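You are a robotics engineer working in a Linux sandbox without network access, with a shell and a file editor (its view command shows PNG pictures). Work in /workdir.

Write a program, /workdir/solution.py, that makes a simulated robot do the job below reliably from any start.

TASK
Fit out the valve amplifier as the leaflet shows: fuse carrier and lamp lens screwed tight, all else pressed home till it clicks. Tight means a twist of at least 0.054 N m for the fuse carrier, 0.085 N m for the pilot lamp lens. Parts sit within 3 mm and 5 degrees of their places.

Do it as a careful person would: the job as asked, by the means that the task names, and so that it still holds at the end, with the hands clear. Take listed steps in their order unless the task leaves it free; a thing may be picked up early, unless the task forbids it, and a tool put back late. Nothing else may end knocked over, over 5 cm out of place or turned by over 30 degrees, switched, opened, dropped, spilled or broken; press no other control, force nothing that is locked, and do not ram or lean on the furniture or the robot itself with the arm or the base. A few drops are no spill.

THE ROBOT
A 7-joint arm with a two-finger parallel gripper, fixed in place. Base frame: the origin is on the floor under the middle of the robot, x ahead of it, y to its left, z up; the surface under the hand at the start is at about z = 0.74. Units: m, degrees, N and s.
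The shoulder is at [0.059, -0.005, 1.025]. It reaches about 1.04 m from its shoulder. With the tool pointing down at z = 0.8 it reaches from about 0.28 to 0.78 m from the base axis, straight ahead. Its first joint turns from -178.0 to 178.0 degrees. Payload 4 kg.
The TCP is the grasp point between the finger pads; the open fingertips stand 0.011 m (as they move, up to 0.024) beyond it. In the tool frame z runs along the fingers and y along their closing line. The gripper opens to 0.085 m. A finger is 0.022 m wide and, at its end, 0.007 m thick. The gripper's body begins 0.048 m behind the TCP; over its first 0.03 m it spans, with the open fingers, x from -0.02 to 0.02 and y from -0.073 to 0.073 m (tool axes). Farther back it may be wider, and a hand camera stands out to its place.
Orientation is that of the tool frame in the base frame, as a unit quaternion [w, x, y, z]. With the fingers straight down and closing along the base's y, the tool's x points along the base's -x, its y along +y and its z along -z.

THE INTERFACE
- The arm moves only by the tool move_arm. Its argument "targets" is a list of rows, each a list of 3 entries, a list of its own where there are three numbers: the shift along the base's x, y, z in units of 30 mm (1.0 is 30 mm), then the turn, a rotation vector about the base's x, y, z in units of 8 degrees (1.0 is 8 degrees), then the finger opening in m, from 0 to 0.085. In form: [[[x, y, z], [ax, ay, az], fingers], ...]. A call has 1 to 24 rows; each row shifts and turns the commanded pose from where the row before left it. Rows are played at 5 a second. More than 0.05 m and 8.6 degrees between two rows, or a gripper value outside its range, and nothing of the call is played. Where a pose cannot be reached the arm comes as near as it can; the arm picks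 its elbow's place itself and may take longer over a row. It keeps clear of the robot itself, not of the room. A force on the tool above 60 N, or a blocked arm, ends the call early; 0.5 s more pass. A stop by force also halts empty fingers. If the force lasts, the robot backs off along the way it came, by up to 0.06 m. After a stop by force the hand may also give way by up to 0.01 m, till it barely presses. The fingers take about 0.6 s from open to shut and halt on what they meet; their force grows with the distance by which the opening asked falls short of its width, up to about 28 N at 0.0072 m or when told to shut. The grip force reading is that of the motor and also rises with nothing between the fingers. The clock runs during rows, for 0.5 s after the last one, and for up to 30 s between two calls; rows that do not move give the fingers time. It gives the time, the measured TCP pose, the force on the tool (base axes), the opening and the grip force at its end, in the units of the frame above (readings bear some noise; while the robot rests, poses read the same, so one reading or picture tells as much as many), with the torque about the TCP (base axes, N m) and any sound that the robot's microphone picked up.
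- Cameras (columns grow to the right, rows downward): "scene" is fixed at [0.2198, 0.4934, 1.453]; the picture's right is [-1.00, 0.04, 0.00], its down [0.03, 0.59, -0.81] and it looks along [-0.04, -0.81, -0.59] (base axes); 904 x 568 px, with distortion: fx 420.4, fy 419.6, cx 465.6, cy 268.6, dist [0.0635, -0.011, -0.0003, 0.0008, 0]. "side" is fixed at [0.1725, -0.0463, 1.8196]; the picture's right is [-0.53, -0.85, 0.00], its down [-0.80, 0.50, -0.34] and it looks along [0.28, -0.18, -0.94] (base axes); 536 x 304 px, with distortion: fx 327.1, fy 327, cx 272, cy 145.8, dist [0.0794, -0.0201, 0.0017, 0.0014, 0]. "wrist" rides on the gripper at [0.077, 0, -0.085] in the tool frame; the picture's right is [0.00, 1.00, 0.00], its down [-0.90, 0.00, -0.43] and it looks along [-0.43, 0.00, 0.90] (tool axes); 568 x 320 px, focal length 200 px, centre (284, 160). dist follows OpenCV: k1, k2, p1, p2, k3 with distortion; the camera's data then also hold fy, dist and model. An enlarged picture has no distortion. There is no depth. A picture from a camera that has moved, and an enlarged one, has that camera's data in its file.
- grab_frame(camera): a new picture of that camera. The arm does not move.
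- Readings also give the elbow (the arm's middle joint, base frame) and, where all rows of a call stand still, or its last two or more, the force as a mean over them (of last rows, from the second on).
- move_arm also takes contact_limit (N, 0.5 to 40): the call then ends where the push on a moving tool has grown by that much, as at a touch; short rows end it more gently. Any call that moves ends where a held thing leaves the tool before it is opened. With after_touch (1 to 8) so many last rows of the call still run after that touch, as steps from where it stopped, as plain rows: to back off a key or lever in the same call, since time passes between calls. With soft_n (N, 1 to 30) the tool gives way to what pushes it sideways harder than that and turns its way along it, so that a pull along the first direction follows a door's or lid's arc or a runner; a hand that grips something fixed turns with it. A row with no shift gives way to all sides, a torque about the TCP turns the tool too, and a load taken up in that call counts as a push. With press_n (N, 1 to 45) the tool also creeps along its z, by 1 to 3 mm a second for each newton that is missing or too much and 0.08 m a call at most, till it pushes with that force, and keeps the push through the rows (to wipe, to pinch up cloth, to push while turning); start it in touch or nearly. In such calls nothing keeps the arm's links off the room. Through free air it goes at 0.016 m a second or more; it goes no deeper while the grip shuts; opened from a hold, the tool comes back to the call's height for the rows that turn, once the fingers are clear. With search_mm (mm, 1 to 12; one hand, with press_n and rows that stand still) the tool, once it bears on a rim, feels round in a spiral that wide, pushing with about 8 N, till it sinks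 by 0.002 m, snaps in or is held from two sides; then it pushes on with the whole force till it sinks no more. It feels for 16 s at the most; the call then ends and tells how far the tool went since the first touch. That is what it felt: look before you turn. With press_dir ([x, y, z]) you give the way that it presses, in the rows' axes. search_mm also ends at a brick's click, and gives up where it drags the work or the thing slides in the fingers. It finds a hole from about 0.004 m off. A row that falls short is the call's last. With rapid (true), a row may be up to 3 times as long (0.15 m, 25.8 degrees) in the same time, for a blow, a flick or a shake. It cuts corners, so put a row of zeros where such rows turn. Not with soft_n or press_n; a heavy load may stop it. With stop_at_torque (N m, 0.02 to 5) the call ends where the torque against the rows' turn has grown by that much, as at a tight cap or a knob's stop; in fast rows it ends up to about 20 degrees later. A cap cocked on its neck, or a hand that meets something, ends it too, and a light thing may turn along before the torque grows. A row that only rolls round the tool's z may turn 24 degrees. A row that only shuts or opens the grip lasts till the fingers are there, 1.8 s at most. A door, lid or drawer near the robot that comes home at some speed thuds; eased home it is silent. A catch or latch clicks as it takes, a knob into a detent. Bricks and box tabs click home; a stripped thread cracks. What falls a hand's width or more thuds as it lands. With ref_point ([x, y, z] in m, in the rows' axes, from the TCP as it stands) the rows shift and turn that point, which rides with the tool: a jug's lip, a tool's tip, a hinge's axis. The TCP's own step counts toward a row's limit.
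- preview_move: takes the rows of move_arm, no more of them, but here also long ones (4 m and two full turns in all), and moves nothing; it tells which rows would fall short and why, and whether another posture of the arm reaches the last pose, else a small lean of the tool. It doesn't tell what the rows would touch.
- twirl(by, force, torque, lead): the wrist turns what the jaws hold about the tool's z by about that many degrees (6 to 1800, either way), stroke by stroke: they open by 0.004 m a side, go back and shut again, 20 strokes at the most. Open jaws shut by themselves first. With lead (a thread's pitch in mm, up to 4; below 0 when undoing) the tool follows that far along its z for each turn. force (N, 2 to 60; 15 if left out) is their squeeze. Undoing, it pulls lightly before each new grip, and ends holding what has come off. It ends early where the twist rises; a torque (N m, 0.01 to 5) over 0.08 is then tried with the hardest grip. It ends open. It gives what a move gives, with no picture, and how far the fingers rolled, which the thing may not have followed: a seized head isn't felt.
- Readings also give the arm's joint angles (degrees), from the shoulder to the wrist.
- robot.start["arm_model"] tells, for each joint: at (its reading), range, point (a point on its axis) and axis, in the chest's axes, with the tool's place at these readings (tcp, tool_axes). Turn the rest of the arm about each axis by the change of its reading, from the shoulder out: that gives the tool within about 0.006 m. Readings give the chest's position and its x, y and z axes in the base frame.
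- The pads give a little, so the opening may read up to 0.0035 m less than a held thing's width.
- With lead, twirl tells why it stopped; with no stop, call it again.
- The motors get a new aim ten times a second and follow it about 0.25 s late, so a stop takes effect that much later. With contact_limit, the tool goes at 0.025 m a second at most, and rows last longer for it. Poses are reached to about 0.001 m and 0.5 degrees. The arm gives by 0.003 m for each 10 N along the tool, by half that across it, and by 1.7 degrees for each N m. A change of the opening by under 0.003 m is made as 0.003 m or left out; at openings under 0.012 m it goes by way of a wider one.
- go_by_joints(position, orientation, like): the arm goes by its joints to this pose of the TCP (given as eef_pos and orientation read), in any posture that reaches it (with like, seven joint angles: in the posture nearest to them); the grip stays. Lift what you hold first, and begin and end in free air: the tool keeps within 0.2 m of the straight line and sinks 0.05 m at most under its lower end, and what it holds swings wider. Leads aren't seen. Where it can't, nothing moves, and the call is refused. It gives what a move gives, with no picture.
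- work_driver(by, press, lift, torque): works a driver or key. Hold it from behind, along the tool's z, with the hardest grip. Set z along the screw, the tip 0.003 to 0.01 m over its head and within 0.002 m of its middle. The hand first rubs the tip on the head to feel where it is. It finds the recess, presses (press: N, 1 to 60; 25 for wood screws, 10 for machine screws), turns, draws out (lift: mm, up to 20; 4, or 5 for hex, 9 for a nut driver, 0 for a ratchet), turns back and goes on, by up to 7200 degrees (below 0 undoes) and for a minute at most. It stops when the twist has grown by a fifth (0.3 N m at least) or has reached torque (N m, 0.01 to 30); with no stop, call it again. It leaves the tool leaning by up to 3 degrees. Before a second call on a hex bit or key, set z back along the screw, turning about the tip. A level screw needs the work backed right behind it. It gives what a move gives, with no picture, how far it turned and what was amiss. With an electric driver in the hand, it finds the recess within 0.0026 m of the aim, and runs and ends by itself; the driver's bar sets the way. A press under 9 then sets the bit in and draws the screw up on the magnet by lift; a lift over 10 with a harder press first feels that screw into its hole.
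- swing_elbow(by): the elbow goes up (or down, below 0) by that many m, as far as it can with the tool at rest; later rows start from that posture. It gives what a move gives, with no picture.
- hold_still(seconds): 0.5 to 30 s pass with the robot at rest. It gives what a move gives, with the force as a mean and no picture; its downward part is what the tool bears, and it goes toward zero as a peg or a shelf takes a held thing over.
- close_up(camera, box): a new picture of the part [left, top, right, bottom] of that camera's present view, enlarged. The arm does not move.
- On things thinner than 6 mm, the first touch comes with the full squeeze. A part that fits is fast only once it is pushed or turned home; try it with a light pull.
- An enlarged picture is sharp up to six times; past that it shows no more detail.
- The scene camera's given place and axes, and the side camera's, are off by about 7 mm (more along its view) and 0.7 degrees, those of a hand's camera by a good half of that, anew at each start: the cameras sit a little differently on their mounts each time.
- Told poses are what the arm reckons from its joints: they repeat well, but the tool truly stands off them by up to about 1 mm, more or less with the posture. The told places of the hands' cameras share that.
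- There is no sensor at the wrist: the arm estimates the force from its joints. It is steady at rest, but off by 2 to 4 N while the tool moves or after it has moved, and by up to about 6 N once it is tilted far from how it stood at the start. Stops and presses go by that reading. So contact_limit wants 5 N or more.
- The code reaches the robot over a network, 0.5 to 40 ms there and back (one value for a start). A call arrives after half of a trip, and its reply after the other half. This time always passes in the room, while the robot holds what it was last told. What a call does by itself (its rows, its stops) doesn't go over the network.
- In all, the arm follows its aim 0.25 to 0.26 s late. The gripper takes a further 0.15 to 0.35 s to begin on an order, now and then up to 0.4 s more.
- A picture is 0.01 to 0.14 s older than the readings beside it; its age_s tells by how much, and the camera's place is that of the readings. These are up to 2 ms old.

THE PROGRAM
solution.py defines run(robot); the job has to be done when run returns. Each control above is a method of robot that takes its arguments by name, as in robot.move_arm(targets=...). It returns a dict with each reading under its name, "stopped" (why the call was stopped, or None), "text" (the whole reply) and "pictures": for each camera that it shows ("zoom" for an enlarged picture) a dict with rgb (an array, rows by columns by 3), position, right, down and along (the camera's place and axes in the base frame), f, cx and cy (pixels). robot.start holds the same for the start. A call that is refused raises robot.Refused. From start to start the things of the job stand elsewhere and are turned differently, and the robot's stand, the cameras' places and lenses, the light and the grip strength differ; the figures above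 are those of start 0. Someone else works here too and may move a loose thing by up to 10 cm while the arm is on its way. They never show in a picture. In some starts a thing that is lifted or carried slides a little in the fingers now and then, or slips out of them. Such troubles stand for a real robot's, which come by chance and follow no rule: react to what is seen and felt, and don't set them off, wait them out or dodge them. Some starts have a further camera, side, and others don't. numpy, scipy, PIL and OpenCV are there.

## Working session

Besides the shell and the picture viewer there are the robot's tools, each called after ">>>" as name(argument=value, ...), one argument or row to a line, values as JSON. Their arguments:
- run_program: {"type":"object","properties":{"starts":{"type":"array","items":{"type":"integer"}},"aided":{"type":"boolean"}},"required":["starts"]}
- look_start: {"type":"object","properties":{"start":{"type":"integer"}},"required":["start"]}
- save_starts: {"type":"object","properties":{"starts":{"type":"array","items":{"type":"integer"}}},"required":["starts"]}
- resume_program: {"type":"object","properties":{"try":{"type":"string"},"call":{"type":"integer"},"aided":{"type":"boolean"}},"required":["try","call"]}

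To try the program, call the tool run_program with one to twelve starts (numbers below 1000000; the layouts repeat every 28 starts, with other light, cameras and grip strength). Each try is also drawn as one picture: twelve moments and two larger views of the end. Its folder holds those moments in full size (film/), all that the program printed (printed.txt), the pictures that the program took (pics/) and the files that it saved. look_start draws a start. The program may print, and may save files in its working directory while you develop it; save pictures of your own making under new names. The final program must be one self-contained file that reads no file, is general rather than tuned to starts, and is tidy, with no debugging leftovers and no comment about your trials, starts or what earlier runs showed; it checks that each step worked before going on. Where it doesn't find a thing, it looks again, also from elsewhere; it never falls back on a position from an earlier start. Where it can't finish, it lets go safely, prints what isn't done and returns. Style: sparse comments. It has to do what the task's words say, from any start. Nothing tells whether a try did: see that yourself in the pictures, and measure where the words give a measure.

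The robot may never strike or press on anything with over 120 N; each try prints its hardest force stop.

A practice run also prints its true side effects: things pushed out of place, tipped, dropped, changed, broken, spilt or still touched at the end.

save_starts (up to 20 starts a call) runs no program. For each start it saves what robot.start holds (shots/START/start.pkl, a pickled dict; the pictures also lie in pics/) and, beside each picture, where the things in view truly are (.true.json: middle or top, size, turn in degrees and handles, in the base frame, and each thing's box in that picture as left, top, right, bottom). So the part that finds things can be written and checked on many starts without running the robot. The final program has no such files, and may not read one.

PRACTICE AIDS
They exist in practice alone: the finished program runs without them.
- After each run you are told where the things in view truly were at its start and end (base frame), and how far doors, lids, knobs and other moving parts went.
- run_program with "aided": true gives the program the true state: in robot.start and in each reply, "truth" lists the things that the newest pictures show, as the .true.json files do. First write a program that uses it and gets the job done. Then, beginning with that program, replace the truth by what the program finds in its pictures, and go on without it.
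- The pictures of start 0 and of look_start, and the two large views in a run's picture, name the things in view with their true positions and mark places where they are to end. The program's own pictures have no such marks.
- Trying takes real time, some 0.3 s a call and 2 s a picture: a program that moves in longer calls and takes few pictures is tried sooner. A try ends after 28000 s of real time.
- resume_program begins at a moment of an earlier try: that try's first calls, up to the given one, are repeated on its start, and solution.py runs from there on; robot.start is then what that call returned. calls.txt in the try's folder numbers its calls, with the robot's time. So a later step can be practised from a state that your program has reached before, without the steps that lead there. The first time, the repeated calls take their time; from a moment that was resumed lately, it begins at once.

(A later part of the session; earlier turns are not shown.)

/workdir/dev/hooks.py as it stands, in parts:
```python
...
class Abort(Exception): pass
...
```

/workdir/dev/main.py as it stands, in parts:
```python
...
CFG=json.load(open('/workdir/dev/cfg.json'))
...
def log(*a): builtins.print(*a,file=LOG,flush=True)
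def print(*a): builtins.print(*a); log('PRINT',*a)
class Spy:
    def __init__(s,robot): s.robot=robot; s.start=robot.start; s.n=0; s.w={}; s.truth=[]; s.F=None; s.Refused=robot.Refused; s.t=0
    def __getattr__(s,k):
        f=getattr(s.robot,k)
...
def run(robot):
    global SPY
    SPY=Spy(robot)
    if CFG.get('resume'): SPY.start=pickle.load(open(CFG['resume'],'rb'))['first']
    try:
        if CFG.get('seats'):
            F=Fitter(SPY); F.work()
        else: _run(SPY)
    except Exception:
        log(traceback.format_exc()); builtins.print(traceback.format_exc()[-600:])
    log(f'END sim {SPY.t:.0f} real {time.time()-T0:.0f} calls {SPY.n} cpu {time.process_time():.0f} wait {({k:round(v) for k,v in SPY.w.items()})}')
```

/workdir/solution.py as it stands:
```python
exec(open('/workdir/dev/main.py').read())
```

>>> run_program(
  starts=[0,2,6,8],
  aided=true,
)

```text
start 0: the program ran to its end; ended at 305 s after 145 calls; force stops 0; side effects: amp knob treble is still touched; picture: runs/016_start0/film.png
truly, at the start (base frame, m): valve shield middle [0.677, 0.015, 0.754], turned 132.0 degrees; small valve middle [0.812, -0.027, 0.79], turned -135.0 degrees; valve shield middle [0.629, -0.002, 0.754], turned 106.0 degrees; small valve middle [0.765, -0.074, 0.79], turned -135.0 degrees; fluted knob middle [0.349, -0.325, 0.749], turned 139.0 degrees; valve shield middle [0.819, 0.045, 0.763], turned 70.0 degrees; black-based power valve middle [0.823, -0.266, 0.769], turned -118.0 degrees; black-based power valve middle [0.778, -0.226, 0.769], turned -56.0 degrees; small valve middle [0.718, -0.12, 0.79], turned -135.0 degrees; brown-based rectifier valve middle [0.815, -0.123, 0.804], turned -135.0 degrees; fuse carrier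 middle [0.273, -0.652, 0.756], turned -41.0 degrees; pilot bulb middle [0.299, -0.61, 0.788], turned -135.0 degrees; fluted knob middle [0.169, -0.487, 0.749], turned -92.0 degrees; pilot lamp lens middle [0.214, -0.525, 0.769], turned -135.0 degrees; fluted knob middle [0.147, -0.557, 0.749], turned 1.0 degrees; fluted knob middle [0.238, -0.409, 0.749], turned -51.0 degrees
truly, at the end (base frame, m): valve shield middle [0.677, 0.015, 0.754], turned 132.0 degrees; small valve middle [0.812, -0.027, 0.79], turned -135.0 degrees; valve shield middle [0.629, -0.002, 0.754], turned 106.0 degrees; small valve middle [0.765, -0.074, 0.79], turned -135.0 degrees; fluted knob middle [0.349, -0.325, 0.749], turned 139.0 degrees; valve shield middle [0.819, 0.045, 0.763], turned 70.0 degrees; black-based power valve middle [0.823, -0.266, 0.769], turned -118.0 degrees; black-based power valve middle [0.778, -0.226, 0.769], turned -56.0 degrees; small valve middle [0.718, -0.12, 0.79], turned -135.0 degrees; brown-based rectifier valve middle [0.815, -0.123, 0.804], turned -135.0 degrees; fuse carrier middle [0.542, -0.481, 0.807], turned 14.0 degrees; pilot bulb middle [0.443, -0.385, 0.814], turned -112.0 degrees; fluted knob middle [0.435, -0.202, 0.982], turned -135.0 degrees; pilot lamp lens middle [0.214, -0.525, 0.769], turned -135.0 degrees; fluted knob middle [0.147, -0.557, 0.749], turned 1.0 degrees; fluted knob middle [0.238, -0.409, 0.749], turned -51.0 degrees
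ut the part down
small valve, ECC83 3: no room to put the part down
small valve, ECC83 3: no room to put the part down
small valve, ECC83 3: no room to put the part down
rectifier, 5Y3: no room to put the part down
rectifier, 5Y3: no room to put the part down
rectifier, 5Y3: no room to put the part down
rectifier, 5Y3: no room to put the part down
rectifier, 5Y3: no room to put the part down
rectifier, 5Y3: no room to put the part down
rectifier, 5Y3: no room to put the part down
power valve, left 6V6: no room to put the part down
power valve, left 6V6: no room to put the part down
power valve, left 6V6: no room to put the part down
power valve, left 6V6: no room to put the part down
power valve, left 6V6: no room to put the part down
power valve, left 6V6: no room to put the part down
power valve, left 6V6: no room to put the part down
power valve, right 6V6: no room to put the part down
power valve, right 6V6: no room to put the part down
power valve, right 6V6: no room to put the part down
power valve, right 6V6: no room to put the part down
power valve, right 6V6: no room to put the part down
power valve, right 6V6: no room to put the part down
power valve, right 6V6: no room to put the part down
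handle, left grommets: no room to put the part down
handle, left grommets: no room to put the part down
handle, left grommets: no room to put the part down
handle, left grommets: no room to put the part down
handle, left grommets: no room to put the part down
handle, left grommets: no room to put the part down
handle, left grommets: no room to put the part down
handle, right grommets: no room to put the part down
handle, right grommets: no room to put the part down
handle, right grommets: no room to put the part down
handle, right grommets: no room to put the part down
handle, right grommets: no room to put the part down
handle, right grommets: no room to put the part down
handle, right grommets: no room to put the part down
not done: fuse carrier, FUSE
not done: lamp lens, PILOT
not done: cream knob, dial 1
not done: black knob, dial 2
not done: black knob, dial 3
not done: black knob, dial 4
not done: cream knob, dial 5
not done: small valve, ECC83 1
not done: small valve, ECC83 2
not done: small valve, ECC83 3
not done: valve shield, ECC83 1
not done: valve shield, ECC83 2
not done: valve shield, ECC83 3
not done: rectifier, 5Y3
not done: power valve, left 6V6
not done: power valve, right 6V6
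not done: handle, left grommets
not done: handle, right grommets

start 2: the program ran to its end; ended at 334 s after 162 calls; force stops 0; side effects: amp knob treble is still touched; picture: runs/016_start2/film.png
truly, at the start (base frame, m): valve shield middle [0.214, 0.6, 0.784], turned -45.0 degrees; small valve middle [0.168, 0.741, 0.79], turned -45.0 degrees; valve shield middle [0.146, 0.531, 0.754], turned -89.0 degrees; small valve middle [0.215, 0.694, 0.79], turned -45.0 degrees; fluted knob middle [0.493, 0.243, 0.749], turned 156.0 degrees; valve shield middle [0.046, 0.644, 0.754], turned 104.0 degrees; black-based power valve middle [0.218, 0.791, 0.797], turned -45.0 degrees; black-based power valve middle [0.351, 0.673, 0.77], turned -133.0 degrees; small valve middle [0.262, 0.648, 0.79], turned -45.0 degrees; brown-based rectifier valve middle [0.264, 0.744, 0.804], turned -45.0 degrees; fuse carrier middle [0.77, 0.146, 0.749], turned -136.0 degrees; pilot bulb middle [0.752, 0.229, 0.788], turned -45.0 degrees; fluted knob middle [0.7, 0.075, 0.749], turned 47.0 degrees; pilot lamp lens middle [0.593, 0.13, 0.755], turned 89.0 degrees; fluted knob middle [0.55, 0.191, 0.749], turned -68.0 degrees; fluted knob middle [0.547, 0.272, 0.763], turned -109.0 degrees
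truly, at the end (base frame, m): valve shield middle [0.214, 0.6, 0.784], turned -45.0 degrees; small valve middle [0.168, 0.741, 0.79], turned -45.0 degrees; valve shield middle [0.146, 0.531, 0.754], turned -89.0 degrees; small valve middle [0.215, 0.694, 0.79], turned -45.0 degrees; fluted knob middle [0.493, 0.243, 0.749], turned 156.0 degrees; valve shield middle [0.046, 0.644, 0.754], turned 104.0 degrees; black-based power valve middle [0.218, 0.791, 0.797], turned -45.0 degrees; black-based power valve middle [0.353, 0.671, 0.769], turned -56.0 degrees; small valve middle [0.262, 0.648, 0.79], turned -45.0 degrees; brown-based rectifier valve middle [0.264, 0.744, 0.804], turned -45.0 degrees; fuse carrier middle [0.623, 0.472, 0.807], turned 87.0 degrees; pilot bulb middle [0.527, 0.373, 0.814], turned -29.0 degrees; fluted knob middle [0.345, 0.366, 0.979], turned 104.0 degrees; pilot lamp lens middle [0.593, 0.13, 0.755], turned 89.0 degrees; fluted knob middle [0.55, 0.191, 0.749], turned -68.0 degrees; fluted knob middle [0.547, 0.272, 0.763], turned -109.0 degrees
ut the part down
small valve, ECC83 3: no room to put the part down
small valve, ECC83 3: no room to put the part down
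small valve, ECC83 3: no room to put the part down
rectifier, 5Y3: no room to put the part down
rectifier, 5Y3: no room to put the part down
rectifier, 5Y3: no room to put the part down
rectifier, 5Y3: no room to put the part down
rectifier, 5Y3: no room to put the part down
rectifier, 5Y3: no room to put the part down
rectifier, 5Y3: no room to put the part down
power valve, left 6V6: no room to put the part down
power valve, left 6V6: no room to put the part down
power valve, left 6V6: no room to put the part down
power valve, left 6V6: no room to put the part down
power valve, left 6V6: no room to put the part down
power valve, left 6V6: no room to put the part down
power valve, left 6V6: no room to put the part down
power valve, right 6V6: no room to put the part down
power valve, right 6V6: no room to put the part down
power valve, right 6V6: no room to put the part down
power valve, right 6V6: no room to put the part down
power valve, right 6V6: no room to put the part down
power valve, right 6V6: no room to put the part down
power valve, right 6V6: no room to put the part down
handle, left grommets: no room to put the part down
handle, left grommets: no room to put the part down
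handle, left grommets: no room to put the part down
handle, left grommets: no room to put the part down
handle, left grommets: no room to put the part down
handle, left grommets: no room to put the part down
handle, left grommets: no room to put the part down
handle, right grommets: no room to put the part down
handle, right grommets: no room to put the part down
handle, right grommets: no room to put the part down
handle, right grommets: no room to put the part down
handle, right grommets: no room to put the part down
handle, right grommets: no room to put the part down
handle, right grommets: no room to put the part down
not done: fuse carrier, FUSE
not done: lamp lens, PILOT
not done: cream knob, dial 1
not done: black knob, dial 2
not done: black knob, dial 3
not done: black knob, dial 4
not done: cream knob, dial 5
not done: small valve, ECC83 1
not done: small valve, ECC83 2
not done: small valve, ECC83 3
not done: valve shield, ECC83 1
not done: valve shield, ECC83 2
not done: valve shield, ECC83 3
not done: rectifier, 5Y3
not done: power valve, left 6V6
not done: power valve, right 6V6
not done: handle, left grommets
not done: handle, right grommets

start 6: the program ran to its end; ended at 1039 s after 590 calls; force stops 0; side effects: power valve is still touched; picture: runs/016_start6/film.png
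truly, at the start (base frame, m): valve shield middle [0.652, -0.071, 0.754], turned 77.0 degrees; small valve middle [0.812, -0.098, 0.79], turned -135.0 degrees; valve shield middle [0.682, -0.026, 0.754], turned 105.0 degrees; small valve middle [0.765, -0.144, 0.79], turned -135.0 degrees; fluted knob middle [0.36, -0.537, 0.763], turned 118.0 degrees; valve shield middle [0.718, -0.097, 0.784], turned -135.0 degrees; black-based power valve middle [0.607, -0.196, 0.769], turned -29.0 degrees; black-based power valve middle [0.775, -0.301, 0.769], turned -78.0 degrees; small valve middle [0.718, -0.191, 0.79], turned -135.0 degrees; brown-based rectifier valve middle [0.815, -0.194, 0.804], turned -135.0 degrees; fuse carrier middle [0.492, -0.664, 0.763], turned -91.0 degrees; pilot bulb middle [0.299, -0.681, 0.788], turned -135.0 degrees; fluted knob middle [0.193, -0.476, 0.749], turned -120.0 degrees; pilot lamp lens middle [0.25, -0.501, 0.755], turned 31.0 degrees; fluted knob middle [0.298, -0.395, 0.749], turned -149.0 degrees; fluted knob middle [0.229, -0.451, 0.749], turned 167.0 degrees
truly, at the end (base frame, m): valve shield middle [0.583, -0.401, 0.834], turned -20.0 degrees; small valve middle [0.583, -0.4, 0.834], turned 174.0 degrees; valve shield middle [0.62, -0.364, 0.834], turned 94.0 degrees; small valve middle [0.62, -0.364, 0.833], turned -149.0 degrees; fluted knob middle [0.578, -0.321, 0.816], turned 146.0 degrees; valve shield middle [0.657, -0.327, 0.834], turned -143.0 degrees; black-based power valve middle [0.543, -0.446, 0.838], turned 130.0 degrees; black-based power valve middle [0.776, -0.302, 0.777], turned -79.0 degrees; small valve middle [0.657, -0.328, 0.833], turned -144.0 degrees; brown-based rectifier valve middle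 [0.582, -0.513, 0.845], turned -168.0 degrees; fuse carrier middle [0.09, -0.498, 0.75], turned -136.0 degrees; fluted knob middle [0.544, -0.355, 0.816], turned -76.0 degrees; pilot lamp lens middle [0.443, -0.456, 0.819], turned 52.0 degrees; fluted knob middle [0.511, -0.389, 0.816], turned -135.0 degrees; fluted knob middle [0.612, -0.287, 0.816], turned -151.0 degrees; fluted knob middle [0.477, -0.423, 0.816], turned -33.0 degrees
fuse carrier, FUSE: no way to the fuse carrier
fuse carrier, FUSE: no way to the fuse carrier
fuse carrier, FUSE: no way to the fuse carrier
fuse carrier, FUSE: no way to the fuse carrier
fuse carrier, FUSE: no way to the fuse carrier
fuse carrier, FUSE: no way to the fuse carrier
fuse carrier, FUSE: no way to the fuse carrier
valve shield, ECC83 1: something is in the way of the valve shield
power valve, right 6V6: no room to put the part down
power valve, right 6V6: no room to put the part down
power valve, right 6V6: no room to put the part down
power valve, right 6V6: no room to put the part down
power valve, right 6V6: no room to put the part down
power valve, right 6V6: no room to put the part down
power valve, right 6V6: no room to put the part down
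handle, left grommets: no room to put the part down
handle, left grommets: no room to put the part down
handle, left grommets: no room to put the part down
handle, left grommets: no room to put the part down
handle, left grommets: no room to put the part down
handle, left grommets: no room to put the part down
handle, left grommets: no room to put the part down
handle, right grommets: no room to put the part down
handle, right grommets: no room to put the part down
handle, right grommets: no room to put the part down
handle, right grommets: no room to put the part down
handle, right grommets: no room to put the part down
handle, right grommets: no room to put the part down
handle, right grommets: no room to put the part down
not done: fuse carrier, FUSE
not done: power valve, right 6V6
not done: handle, left grommets
not done: handle, right grommets

start 8: the program ran to its end; ended at 326 s after 161 calls; force stops 0; side effects: amp knob treble is still touched; picture: runs/016_start8/film.png
truly, at the start (base frame, m): valve shield middle [0.713, 0.059, 0.754], turned -53.0 degrees; small valve middle [0.812, -0.027, 0.79], turned -135.0 degrees; valve shield middle [0.645, -0.011, 0.754], turned 12.0 degrees; small valve middle [0.765, -0.074, 0.79], turned -135.0 degrees; fluted knob middle [0.277, -0.382, 0.749], turned -64.0 degrees; valve shield middle [0.612, -0.023, 0.754], turned 179.0 degrees; black-based power valve middle [0.861, -0.076, 0.797], turned -135.0 degrees; black-based power valve middle [0.768, -0.17, 0.797], turned -135.0 degrees; small valve middle [0.718, -0.12, 0.79], turned -135.0 degrees; brown-based rectifier valve middle [0.815, -0.123, 0.804], turned -135.0 degrees; fuse carrier middle [0.32, -0.73, 0.749], turned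 -56.0 degrees; pilot bulb middle [0.299, -0.61, 0.788], turned -135.0 degrees; fluted knob middle [0.234, -0.457, 0.755], turned 142.0 degrees; pilot lamp lens middle [0.193, -0.603, 0.755], turned -74.0 degrees; fluted knob middle [0.343, -0.438, 0.763], turned 147.0 degrees; fluted knob middle [0.122, -0.487, 0.749], turned 23.0 degrees
truly, at the end (base frame, m): valve shield middle [0.713, 0.059, 0.754], turned -53.0 degrees; small valve middle [0.812, -0.027, 0.79], turned -135.0 degrees; valve shield middle [0.645, -0.011, 0.754], turned 12.0 degrees; small valve middle [0.765, -0.074, 0.79], turned -135.0 degrees; fluted knob middle [0.277, -0.382, 0.749], turned -64.0 degrees; valve shield middle [0.612, -0.023, 0.754], turned 179.0 degrees; black-based power valve middle [0.861, -0.076, 0.797], turned -135.0 degrees; black-based power valve middle [0.768, -0.17, 0.797], turned -135.0 degrees; small valve middle [0.718, -0.12, 0.79], turned -135.0 degrees; brown-based rectifier valve middle [0.815, -0.123, 0.804], turned -135.0 degrees; fuse carrier middle [0.542, -0.482, 0.807], turned -6.0 degrees; pilot bulb middle [0.443, -0.385, 0.814], turned -102.0 degrees; fluted knob middle [0.443, -0.21, 0.978], turned 159.0 degrees; pilot lamp lens middle [0.193, -0.603, 0.755], turned -74.0 degrees; fluted knob middle [0.343, -0.438, 0.763], turned 147.0 degrees; fluted knob middle [0.122, -0.487, 0.749], turned 23.0 degrees
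ut the part down
small valve, ECC83 3: no room to put the part down
small valve, ECC83 3: no room to put the part down
small valve, ECC83 3: no room to put the part down
rectifier, 5Y3: no room to put the part down
rectifier, 5Y3: no room to put the part down
rectifier, 5Y3: no room to put the part down
rectifier, 5Y3: no room to put the part down
rectifier, 5Y3: no room to put the part down
rectifier, 5Y3: no room to put the part down
rectifier, 5Y3: no room to put the part down
power valve, left 6V6: no room to put the part down
power valve, left 6V6: no room to put the part down
power valve, left 6V6: no room to put the part down
power valve, left 6V6: no room to put the part down
power valve, left 6V6: no room to put the part down
power valve, left 6V6: no room to put the part down
power valve, left 6V6: no room to put the part down
power valve, right 6V6: no room to put the part down
power valve, right 6V6: no room to put the part down
power valve, right 6V6: no room to put the part down
power valve, right 6V6: no room to put the part down
power valve, right 6V6: no room to put the part down
power valve, right 6V6: no room to put the part down
power valve, right 6V6: no room to put the part down
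handle, left grommets: no room to put the part down
handle, left grommets: no room to put the part down
handle, left grommets: no room to put the part down
handle, left grommets: no room to put the part down
handle, left grommets: no room to put the part down
handle, left grommets: no room to put the part down
handle, left grommets: no room to put the part down
handle, right grommets: no room to put the part down
handle, right grommets: no room to put the part down
handle, right grommets: no room to put the part down
handle, right grommets: no room to put the part down
handle, right grommets: no room to put the part down
handle, right grommets: no room to put the part down
handle, right grommets: no room to put the part down
not done: fuse carrier, FUSE
not done: lamp lens, PILOT
not done: cream knob, dial 1
not done: black knob, dial 2
not done: black knob, dial 3
not done: black knob, dial 4
not done: cream knob, dial 5
not done: small valve, ECC83 1
not done: small valve, ECC83 2
not done: small valve, ECC83 3
not done: valve shield, ECC83 1
not done: valve shield, ECC83 2
not done: valve shield, ECC83 3
not done: rectifier, 5Y3
not done: power valve, left 6V6
not done: power valve, right 6V6
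not done: handle, left grommets
not done: handle, right grommets
```

```bash
cd /workdir; python3 - <<'E'
s=open('/workdir/dev/main.py').read()
s=s.replace("def print(*a): builtins.print(*a); log('PRINT',*a)","""SAID={}
def print(*a):
    log('PRINT',*a); SAID[a[0]]=SAID.get(a[0],0)+1
    if SAID[a[0]]>=CFG.get('same',3) and not a[0].startswith('('): raise Abort('same')""")
s=s.replace("builtins.print(traceback.format_exc()[-600:])","builtins.print(traceback.format_exc()[-120:])")
s=s.replace("    log(f'END","    builtins.print(len(SPY.F.open_seats),'open;',str(SAID)[:500])\n    log(f'END")
open('/workdir/dev/main.py','w').write(s)
E
cat > dev/L <<'E'
#!/bin/bash
# L run from to [width] : log slice with calls
sed -n "/$2/,/$3/p" /workdir/runs/$1*/log.txt | grep -v "^       " | sed 's/move_arm //; s/the force on the tool changed by as much as was asked/touch/; s/the commanded pose .*//; s/^    c/c/' | cut -c1-${4:-190}
E
chmod +x dev/L; tail -qn1 runs/016*/log.txt; dev/L 016_start0 "seat 1 " "seat 2 " | grep -v "^c" | head -20;  dev/L 016_start0 "seat 1 " "seat 2 " | grep "^c" | tail -32
```

```text
END sim 305 real 318 calls 145 cpu 64 wait {'go_by_joints': 4, 'move_arm': 170, 'close_up': 29, 'swing_elbow': 48}
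END sim 334 real 328 calls 162 cpu 57 wait {'go_by_joints': 4, 'move_arm': 216, 'close_up': 30, 'swing_elbow': 17}
END sim 1039 real 1159 calls 590 cpu 165 wait {'go_by_joints': 3, 'move_arm': 807, 'close_up': 69, 'swing_elbow': 42, 'twirl': 75}
END sim 326 real 336 calls 161 cpu 54 wait {'go_by_joints': 4, 'move_arm': 230, 'close_up': 30, 'swing_elbow': 14}
== seat 1 fuse carrier FUSE call 28 sim 49 real 58
  examine #5 fuse carrie [432.3  -4.3 755.5] az    5 tilt 111.3 sc 0.30 err [-0.8 -1.2  0.2] tilt 111.3/111 moved [ 1.6 -0.2 -0.6] 2
  take tilt 110 cam+ w 18 open 34 h 40 lean   1 cost 4.4 at [448.3  -3.  770.3]
  confirm #6 region 0.45 off [-1.  -0.8 -0.5] edge 0.26 off [-0.1 -0.2  0. ] err [-0.8 -1.2  0.2] tilt 111.3/111
  put_down
  put at fuse carrie [-149.7 -229.7  747.9] az   30 tilt  89.8 sc 0.30
  examine #7 fuse carrie [-148.8 -230.9  748.9] az   30 tilt  91.1 sc 0.35 err [ 0.3 -1.5 -0.4] tilt 91.1/90 moved [ 0.9 -1.2  1. ] 1
  take tilt  45 cam- w 18 open 34 h 31 lean  46 cost 5.1 at [-125.2 -217.5  768.5]
  confirm #8 region 0.43 off [-0.8  0.9 -0.8] edge 0.42 off [-0.1  1.   0. ] err [ 0.3 -1.5 -0.4] tilt 91.1/90
  hover [110.6  49.4 831.1] lean 45 az -124
  held #9 edge 0.41 foot shift [-1.5 -2.2 -0.2] turn 5.5 | before err [ 0.4  0.  -0.4] tilt 0.1/1 | after err [ 0.1 -0.4 -0.7] tilt 5.6/1
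  examine #10 LOST fuse carrie [122.7  67.5 805.6] az -121 tilt   0.7 sc 0.35 err [ 0.6  0.9 -0.6] tilt 0.7/0
PRINT fuse carrier, FUSE: a fuse carrier is not where it was
  survey
  survey #11 found 17/18
  examine #12 fuse carrie [ 389.1 -193.5  762.4] az  -62 tilt 175.6 sc 0.13 err [ 267.1 -260.1  -43.9] tilt 175.6/0 moved [-0.7  1.4  0.5] 9
  take tilt 110 cam- w 18 open 29 h 31 lean  66 cost 5.5 at [ 400.  -204.4  762.4]
  confirm #13 region 0.49 off [ 2.2 -1.7  0.4] edge 0.15 off [-0.7  1.7  0. ] err [ 267.1 -260.1  -43.9] tilt 175.6/0
  put_down
PRINT fuse carrier, FUSE: no room to put the part down
c92 t169 15  p [ 325.9 -133.4  987.7] F [ 1.  -0.8  0. ] w 32.4 J [-65, 47, -2, 49, 8, 103, 19] 
c94 t173 15  p [ 234.8 -194.6  974.7] F [-1.  -0.1  0.8] w 32.4 J [-52, 23, -18, 101, 40, 68, 62] 
c96 t177 18  p [ 369.8 -355.1  922.2] F [ 0.4  0.1 -0.1] w 32.4 J [-138, 20, -19, 128, -50, 46, 130] 
c98 t180 13  p [ 169.6 -214.   922.7] F [ 3.  -1.4 -1.5] w 32.4 J [-96, 38, -30, 97, -20, 67, 124] 
c100 t182 swing_elbow  {'by': 0.15} p [ 169.6 -214.1  922.7] F [ 2.7 -1.4 -0.9] w 32.4 J [-81, 35, -6, 98, -32, 73, 136] ['out of reach, approached as far as the arm can: row 1']
c101 t186 15  p [  23.3 -311.5  970.9] F [ 0.   1.2 -0.1] w 32.4 J [-32, -6, -5, 131, 1, 35, -4] 
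c103 t189 14  p [ -56.6 -214.2  988.3] F [-1.1 -0.7  0. ] w 32.4 J [-18, 29, -13, 83, 22, 82, 45] 
c105 t194 24  p [-234.6 -185.7  975.1] F [ 1.6 -0.6 -0.7] w 32.4 J [-13, 28, 10, 91, -40, 56, -92] 
c106 t195 2  p [-234.4 -185.7  975. ] F [ 1.6 -0.5 -0.7] w 32.4 J [-13, 28, 10, 91, -40, 56, -92] 
c108 t199 15  p [-333.8 -174.7  994.1] F [ 0.6 -0.3  0.1] w 32.4 J [-2, 60, 4, 18, -10, 110, -44] 
c110 t202 12  p [-333.3 -360.7  922.8] F [0.7 0.3 0.3] w 32.4 J [58, 35, 30, 101, 33, 44, -102] 
c112 t203 swing_elbow  {'by': 0.15} p [-333.6 -359.5  922.5] F [0.1 1.  0.7] w 32.4 J [51, 34, 19, 101, 41, 47, -109] ['out of reach, approached as far as the arm can: row 1']
c113 t207 17  p [-345.2 -195.   994.4] F [-1.  -0.8 -0.1] w 32.4 J [4, 59, -16, 21, 20, 108, 38] 
c115 t212 19  p [-467.9 -189.8  953.8] F [0.  0.4 0.3] w 32.4 J [33, 62, 17, 41, 36, 76, -94] 
c117 t214 9  p [-376.8  -52.   971.6] F [0.6 0.1 0.2] w 32.4 J [-1, 55, -7, 36, 17, 73, -34] 
c119 t218 15  p [-150.8   44.7  954.2] F [ 3.7  0.4 -0.9] w 32.4 J [-58, 67, -53, 47, -2, 67, 81] 
c121 t220 swing_elbow  {'by': 0.15} p [-150.9   44.3  953.6] F [ 3.6  0.2 -0.7] w 32.4 J [-48, 60, -17, 48, -37, 72, 96] ['out of reach, approached as far as the arm can: row 1']
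c122 t223 11  p [-146.7   -8.5  987.4] F [ 0.8  0.6 -0.7] w 32.4 J [-18, 45, 13, 50, -14, 76, 29] 
c124 t226 13  p [-194.7 -129.5  923.5] F [ 1.   0.2 -0.1] w 32.4 J [36, 37, 50, 108, -1, 15, -45] 
c126 t229 swing_elbow  {'by': 0.15} p [-194.7 -129.4  923.7] F [ 1.6 -0.2  0.2] w 32.4 J [21, 31, 26, 107, 46, 21, -87] ['out of reach, approached as far as the arm can: row 1']
c127 t231 10  p [ 75.7 -35.8 986. ] F [0.7 0.3 1. ] w 32.4 J [-52, 34, -21, 73, 15, 65, -15] 
c129 t243 swing_elbow  {'by': 0.15} p [ 75.6 -35.3 985.4] F [-0.5  0.1  0.8] w 32.4 J [-42, 33, -3, 74, 3, 64, -7] ['out of reach, approached as far as the arm can: row 1']
c130 t247 15  p [ 422.4 -190.6  858.1] F [ 0.8  0.9 -1.4] w 32.4 J [-87, 54, 11, 63, -28, 88, -32] 
c132 t249 8  p [ 340.5 -258.9  847.7] F [ 0.8 -0.1 -0.3] w 32.4 J [-68, 31, 23, 108, -30, 48, -56] 
c134 t250 swing_elbow  {'by': 0.15} p [ 340.7 -258.9  847.6] F [ 0.9  0.2 -0.2] w 32.4 J [-68, 32, 23, 108, -30, 49, -56] ['out of reach, approached as far as the arm can: row 1']
c135 t256 24  p [ 360.9 -223.1  851.2] F [-0.1 -0.1 -0.1] w 32.4 J [-61, 34, -3, 108, 43, 44, 50] 
c136 t257 5  p [ 356.8 -198.7  857.3] F [-1.3  0.1  0.5] w 32.4 J [-60, 34, -5, 108, 50, 44, 61] 
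c138 t260 1  p [ 356.8 -198.7  857.4] F [-1.1  0.1  0.7] w 29.7 J [-60, 34, -5, 108, 50, 44, 61] 
c139 t265 22  p [ 415.8 -219.9  773.1] F [ 3.8  1.  -0.8] w 29.7 J [-134, 76, -37, 83, -25, 60, 131] 
c141 t266 5 {'contact_limit': 8} p [ 399.8 -204.4  762.5] F [ 4.2 -0.3 -0.1] w 29.7 J [-132, 77, -38, 85, -26, 57, 132] 
c142 t268 1  p [ 399.6 -204.4  762.7] F [ 4.2 -0.1  0.1] w 19.5 J [-132, 77, -38, 85, -26, 57, 132] 
c143 t269 4  p [ 399.6 -204.4  770.3] F [ 3.7 -0.  -1.2] w 19.5 J [-132, 76, -38, 85, -26, 57, 131] 
```

```bash
cd /workdir && ls src dev runs && wc -l src/*.py && cat src/a_math.py src/b_model.py
```

```text
dev:
L
__pycache__
ba0.py
cal0.pkl
cal1.pkl
cal10.pkl
cal12.pkl
cal13.pkl
cal2.pkl
cal4.pkl
cal6.pkl
cal8.pkl
cal9.pkl
cfg.json
exp.py
hooks.py
lib0.py
load.py
main.py
meas.py
meas2.py
mont.py
off.py
t1.py
t10.py
t11.py
t12.py
t13.py
t14.py
t15.py
t16.py
t17.py
t2.py
t3.py
t4.py
t5.py
t6.py
t7.py
t8.py
t9.py
t_cal.py
t_cov.py
t_ik.py
t_lay.py
tile.py

runs:
002_start1
003_start0
004_start0
005_start0
006_start0
007_start0
008_start0
009_start0
010_start0
011_start0
012_start0
012_start9
013_start1
013_start10
013_start12
013_start13
013_start2
013_start4
013_start6
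013_start8
014_start10
014_start12
014_start2
014_start8
014_start9
015_start10
016_start0
016_start2
016_start6
016_start8

src:
a_math.py
b_model.py
c_arm.py
c_world.py
d_eyes.py
d_move.py
e_calib.py
f_colour.py
g_fit.py
h_survey.py
i_grasp.py
j_scout.py
k_hands.py
l_main.py
   73 src/a_math.py
  189 src/b_model.py
  154 src/c_arm.py
   90 src/c_world.py
  125 src/d_eyes.py
   81 src/d_move.py
  150 src/e_calib.py
   90 src/f_colour.py
  220 src/g_fit.py
  183 src/h_survey.py
  220 src/i_grasp.py
   96 src/j_scout.py
  178 src/k_hands.py
  120 src/l_main.py
 1969 total
"""Fits out the valve amplifier in the order of its leaflet.

Everything is planned in the bench frame: origin on the floor under the middle of the chassis,
x to the right along its front, y toward the leaflet, z up. Lengths are in metres.
"""
import functools
import itertools
from dataclasses import dataclass, replace

import cv2
import numpy as np
from scipy import ndimage
from scipy.optimize import least_squares, milp
from scipy.spatial.transform import Rotation

MM = 0.001
EX, EY, UP = np.eye(3)


class Trouble(Exception):
    """A step did not work out."""


class Lost(Trouble):
    """A part is not where it was thought to be."""


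def unit(v):
    v = np.asarray(v, float)
    return v / np.maximum(np.linalg.norm(v, axis=-1, keepdims=True), 1e-12)


def turn(axis, degrees):
    return Rotation.from_rotvec(unit(axis) * np.radians(np.asarray(degrees, float))[..., None]).as_matrix()


def rotvec(matrix):
    return np.degrees(Rotation.from_matrix(matrix).as_rotvec())


def heading(degrees):
    a = np.radians(degrees)
    return np.stack([np.cos(a), np.sin(a), np.zeros_like(a)], -1)


def bearing(v):
    return np.degrees(np.arctan2(v[..., 1], v[..., 0]))


def angle_between(a, b):
    return np.degrees(np.arccos(np.clip((unit(a) * unit(b)).sum(-1), -1, 1)))


def wrap(degrees):
    return (degrees + 180) % 360 - 180


def hand_axes(azimuth, lean=0.0):
    """Tool axes with the camera toward azimuth and the fingers leaning that way from straight down."""
    return turn(UP, azimuth) @ turn(EY, -np.asarray(lean, float)) @ np.diag([1.0, -1.0, -1.0])


def frame_along(axis):
    """Axes whose z is the given one."""
    a = unit(np.cross(axis, [0.31, 0.55, 0.775]))
    return np.stack([a, np.cross(axis, a), axis], -1)


def slant(azimuth, tilt):
    tilt = np.radians(tilt)
    return heading(azimuth) * np.sin(tilt)[..., None] + UP * np.cos(tilt)[..., None]


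# ---------------------------------------------------------------- the kit, in millimetres where whole

TABLE, BOARD, DECK = 0.740, 0.754, 0.804
DECK_HALF = (0.180, 0.105)
DIALS = np.array([[x, -0.072, DECK] for x in (-0.115, -0.067, -0.019, 0.029, 0.077)])

BLOCKS = {  # x, y and z ranges
    "table": (-665, 720, -420, 385, 690, 740),
    "board": (-428, 428, -154, 154, 730, 754),
    "chassis": (-180, 180, -105, 105, 750, 804),
    "rack": (-418, -230, -83, 33, 750, 768),
    "handle block": (233, 327, -43, 83, 750, 767),
    "bulb block": (368, 402, -33, 63, 750, 783),
    "big core": (-55, 23, 50, 91, 800, 863),
    "big bells": (-48, 16, 32, 106, 800, 856),
    "small core": (-146, -75, 50, 91, 800, 851),
    "small bells": (-138, -82, 36, 104, 800, 846),
    "wall": (-1500, 1500, 385, 600, 0, 2000),
    "shelf": (-1200, -675, -600, 400, 0, 2000),
}
POSTS = [(x / MM, -72, 4, 815) for x in DIALS[:, 0]] + [(x, -12, 12.5, 820) for x in (-118, -66, -14)]  # x, y, r, top
POSTS += [(46, -8, 16, 808.3), (112, -8, 16, 808.3), (66, 66, 16, 808.3), (124, -72, 8.5, 809), (122, 66, 9.5, 809)]

FINISHES = {  # what a pixel counts for: as it is, if loose, dark, pale, orange; and the finish's shine
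    "black": (-1.0, 1.0, 1.0, 0.0, -0.8, 0.0),
    "cream": (-0.8, 0.3, -0.2, 1.5, -0.3, 0.5),
    "steel": (-0.8, 0.3, 0.7, 1.5, -0.3, 0.85),
    "hollow": (-0.6, 0.3, 1.0, 1.0, -0.3, 0.0),
    "glass": (-0.8, 0.4, 1.4, 0.8, -0.3, 0.0),
    "getter": (-0.9, 0.5, 1.4, 0.8, -0.3, 0.4),
    "pins": (-0.2, 0.0, 0.6, 0.8, 0.3, 0.0),
    "mirror": (-0.4, 0.3, 0.6, 0.8, -0.2, 1.0),
    "orange": (-1.0, 0.6, -0.3, 0.0, 1.8, 0.0),
}


@dataclass(eq=False)
class Kind:
    """A turned part."""
    name: str
    outline: tuple  # (height, radius, finish up to the next point), from the middle of the foot to the top
    mark: str  # the finish that tells it from others
    grips: tuple = ()  # ranges of height where the fingers may take it
    peg: float = 0  # length that goes into a hole
    rings: tuple = ()  # (height, radius) of discs seen through the glass

    def __post_init__(self):
        self.heights, self.radii = np.array([row[:2] for row in self.outline], float).T * MM
        self.length, self.radius, self.peg = self.heights.max(), self.radii.max(), self.peg * MM
        self.finishes = [row[2] for row in self.outline[:-1]]
        self.sides = np.hypot(np.diff(self.heights), np.diff(self.radii))
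        self.normals = np.c_[np.diff(self.heights), -np.diff(self.radii)] / self.sides[:, None]
        self.drums = []
        for a, b, r in zip(self.heights[:-1], self.heights[1:], np.maximum(self.radii[:-1], self.radii[1:])):
            if b > a and self.drums and abs(r - self.drums[-1][2]) < 1.2 * MM:
                self.drums[-1] = self.drums[-1][0], b, max(r, self.drums[-1][2])
            elif b > a:
                self.drums.append((a, b, r))

    def radius_at(self, height):
        return np.interp(height, self.heights[1:-1], self.radii[1:-1])


def knob(colour):
    outline = (0, 0, colour), (0, 12, colour), (3, 12, colour), (5, 9.4, colour), (19, 8.7, colour), (19, 0)
    return Kind(colour + " knob", outline, colour, ((5.5, 19),))


def rod(name, length, radius):
    return Kind(name, ((0, 0, "steel"), (0, radius, "steel"), (length, radius, "steel"), (length, 0)), "steel")


BULB = Kind("pilot bulb", ((0, 0, "pins"), (0, 4, "pins"), (8, 4, "cream"), (8.5, 6, "cream"), (22, 6, "cream"),
                           (25.3, 3.6, "cream"), (25.7, 0)), "cream", ((9, 22),), 8)
FUSE = Kind("fuse carrier", ((0, 0, "steel"), (1.3, 3.1, "steel"), (27.5, 3.2, "black"), (27.5, 9.2, "black"),
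                             (43.6, 9.2, "black"), (43.6, 0)), "black", ((28, 43.5),), 27)
LENS = Kind("lamp lens", ((0, 0, "hollow"), (0, 12.3, "mirror"), (17, 12.3, "mirror"), (17, 11.2, "orange"),
                          (24, 11.2, "orange"), (28.3, 8, "orange"), (30, 0)), "orange", ((0.5, 16.5),))
CREAM_KNOB, BLACK_KNOB = knob("cream"), knob("black")
SMALL = Kind("small valve", ((0, 0, "pins"), (0, 6.3, "pins"), (6, 6.3, "pins"), (7, 10.4, "glass"),
                             (44, 10.4, "getter"), (48, 10.1, "getter"), (53, 5.8, "getter"), (55, 0)),
             "getter", ((8, 47),), 6, ((14, 8), (39.5, 8)))
SHIELD = Kind("valve shield", ((0, 0, "hollow"), (0, 13.9, "steel"), (58.5, 13.9, "steel"), (60, 12, "steel"),
                               (60, 5.5, "black"), (60, 0)), "steel", ((1, 58),))
OCTAL = (0, 0, "pins"), (0, 3.7, "pins"), (3.5, 3.7, "pins"), (3.5, 9.7, "pins")
POWER = Kind("power valve", (*OCTAL, (12.5, 9.7, "black"), (12.5, 15.9, "black"), (31, 15.9, "black"),
                             (31, 14.5, "glass"), (67.5, 14.5, "getter"), (73, 14, "getter"), (80, 8.5, "getter"),
                             (83, 0)), "black", ((13, 30.5), (31.5, 71)), 12.5, ((39.5, 12), (67, 12)))
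RECTIFIER = Kind("rectifier", (*OCTAL, (12.5, 9.7, "orange"), (12.5, 15.9, "orange"), (30.5, 15.9, "orange"),
                               (30.5, 14.5, "glass"), (39, 15.5, "glass"), (61, 19.5, "glass"), (71, 17.5, "glass"),
                               (80, 13, "glass"), (85.5, 12.6, "getter"), (91, 12.3, "getter"), (95, 7.5, "getter"),
                               (97, 0)), "orange", ((13, 30), (56, 66), (80, 91)), 12.5, ((39.5, 12), (75, 12)))
BAR, LEG, PEG = rod("bar", 70, 6), rod("leg", 42, 6), rod("peg", 10, 3.7)
HANDLE = Kind("handle", rod("", 68, 51).outline, "steel", peg=10)
BAR_HEIGHT, LEG_SPREAD = 0.0625, 0.045


@dataclass(eq=False)
class Part:
    kind: Kind
    foot: np.ndarray
    frame: np.ndarray  # its z runs from foot to top; a handle's bar lies along its y
    score: float = 0.0

    @classmethod
    def about(cls, kind, middle, axis, score=0.0):
        return cls(kind, middle - axis * kind.length / 2, frame_along(axis), score)

    @property
    def axis(self):
        return self.frame[:, 2]

    @property
    def middle(self):
        return self.at(self.kind.length / 2)

    def at(self, height):
        return self.foot + np.asarray(height)[..., None] * self.axis

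    def carried(self, p, r):
        """The part as it lies when the frame that it is given in takes that pose."""
        return Part(self.kind, p + r @ self.foot, r @ self.frame, self.score)

    def seen_from(self, p, r):
        return self.carried(-p @ r, r.T)

    def moved(self, shift, spin=(0, 0, 0)):
        r = Rotation.from_rotvec(spin).as_matrix()
        return self.carried(self.middle + shift - r @ self.middle, r)

    def pieces(self):
        """The turned parts that it consists of."""
        if self.kind is not HANDLE:
            return [self]
        pieces = [Part.about(BAR, BAR_HEIGHT * UP, EY)]
        pieces += [Part(kind, np.array([0, y, z]), np.eye(3)) for y in (-LEG_SPREAD, LEG_SPREAD)
                   for kind, z in ((LEG, HANDLE.peg), (PEG, 0))]
        return [piece.carried(self.foot, self.frame) for piece in pieces]

    def drums(self):
        stretch = {BAR: 0.016}
        return [(piece.at((a + b) / 2), piece.axis, (b - a) / 2 + stretch.get(piece.kind, 0), radius)
                for piece in self.pieces() for a, b, radius in piece.kind.drums]

    def skin(self, spacing=0.005):
        """Points on its surface."""
        points = []
        for piece in self.pieces():
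            kind = piece.kind
            heights = np.r_[kind.heights + 1e-6, kind.heights - 1e-6, np.arange(0, kind.length, spacing)]
            heights = np.unique(heights.clip(0, kind.length))
            ring = heading(np.arange(0, 360, 30)) @ piece.frame.T
            points.append(piece.at(heights)[:, None] + kind.radius_at(heights)[:, None, None] * ring)
        return np.vstack(points).reshape(-1, 3)


def upright(kind, x, y, z):
    return Part(kind, np.array([x, y, z]) * MM, np.eye(3))


HOLDERS = [upright(BULB, 385, -15, 775), upright(FUSE, 385, 45, 756)]
HOLDERS += [upright(kind, x, y, z) for x in (-258, -324, -390)
            for kind, y, z in ((SMALL, -64, 762), (POWER, 6, 755.5), (RECTIFIER, 6, 755.5))]
HOLDERS += [upright(HANDLE, x, 20, 758) for x in (250, 310)]


@dataclass(eq=False)
class Seat:
    label: str
    home: Part
    rim: float  # height of the foot where a part that is off centre is held up
    clear: float  # height of the foot over all that stands on the seat
    torque: float = 0  # to screw it with


SEATS = [Seat("PILOT", upright(BULB, 124, -72, 801), 0.809, 0.809),
         Seat("FUSE", upright(FUSE, 122, 66, 782), 0.809, 0.809, 0.08),
         Seat("PILOT", upright(LENS, 124, -72, 804), 0.811, 0.827, 0.12)]
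SEATS += [Seat(f"dial {i + 1}", upright(BLACK_KNOB if 0 < i < 4 else CREAM_KNOB, x / MM, -72, 806), 0.815, 0.815)
          for i, x in enumerate(DIALS[:, 0])]
SEATS += [Seat(f"ECC83 {i + 1}", upright(kind, x, -12, z), rim, clear)
          for kind, z, rim, clear in ((SMALL, 805, 0.814, 0.820), (SHIELD, 804, 0.820, 0.860))
          for i, x in enumerate((-118, -66, -14))]
SEATS += [Seat(label, upright(kind, x, y, 796), 0.8083, 0.8083) for label, kind, x, y in
          (("5Y3", RECTIFIER, 66, 66), ("left 6V6", POWER, 46, -8), ("right 6V6", POWER, 112, -8))]
SEATS += [Seat(side + " grommets", upright(HANDLE, x, 0, 796), 0.806, 0.806)
          for side, x in (("left", -166), ("right", 166))]
```

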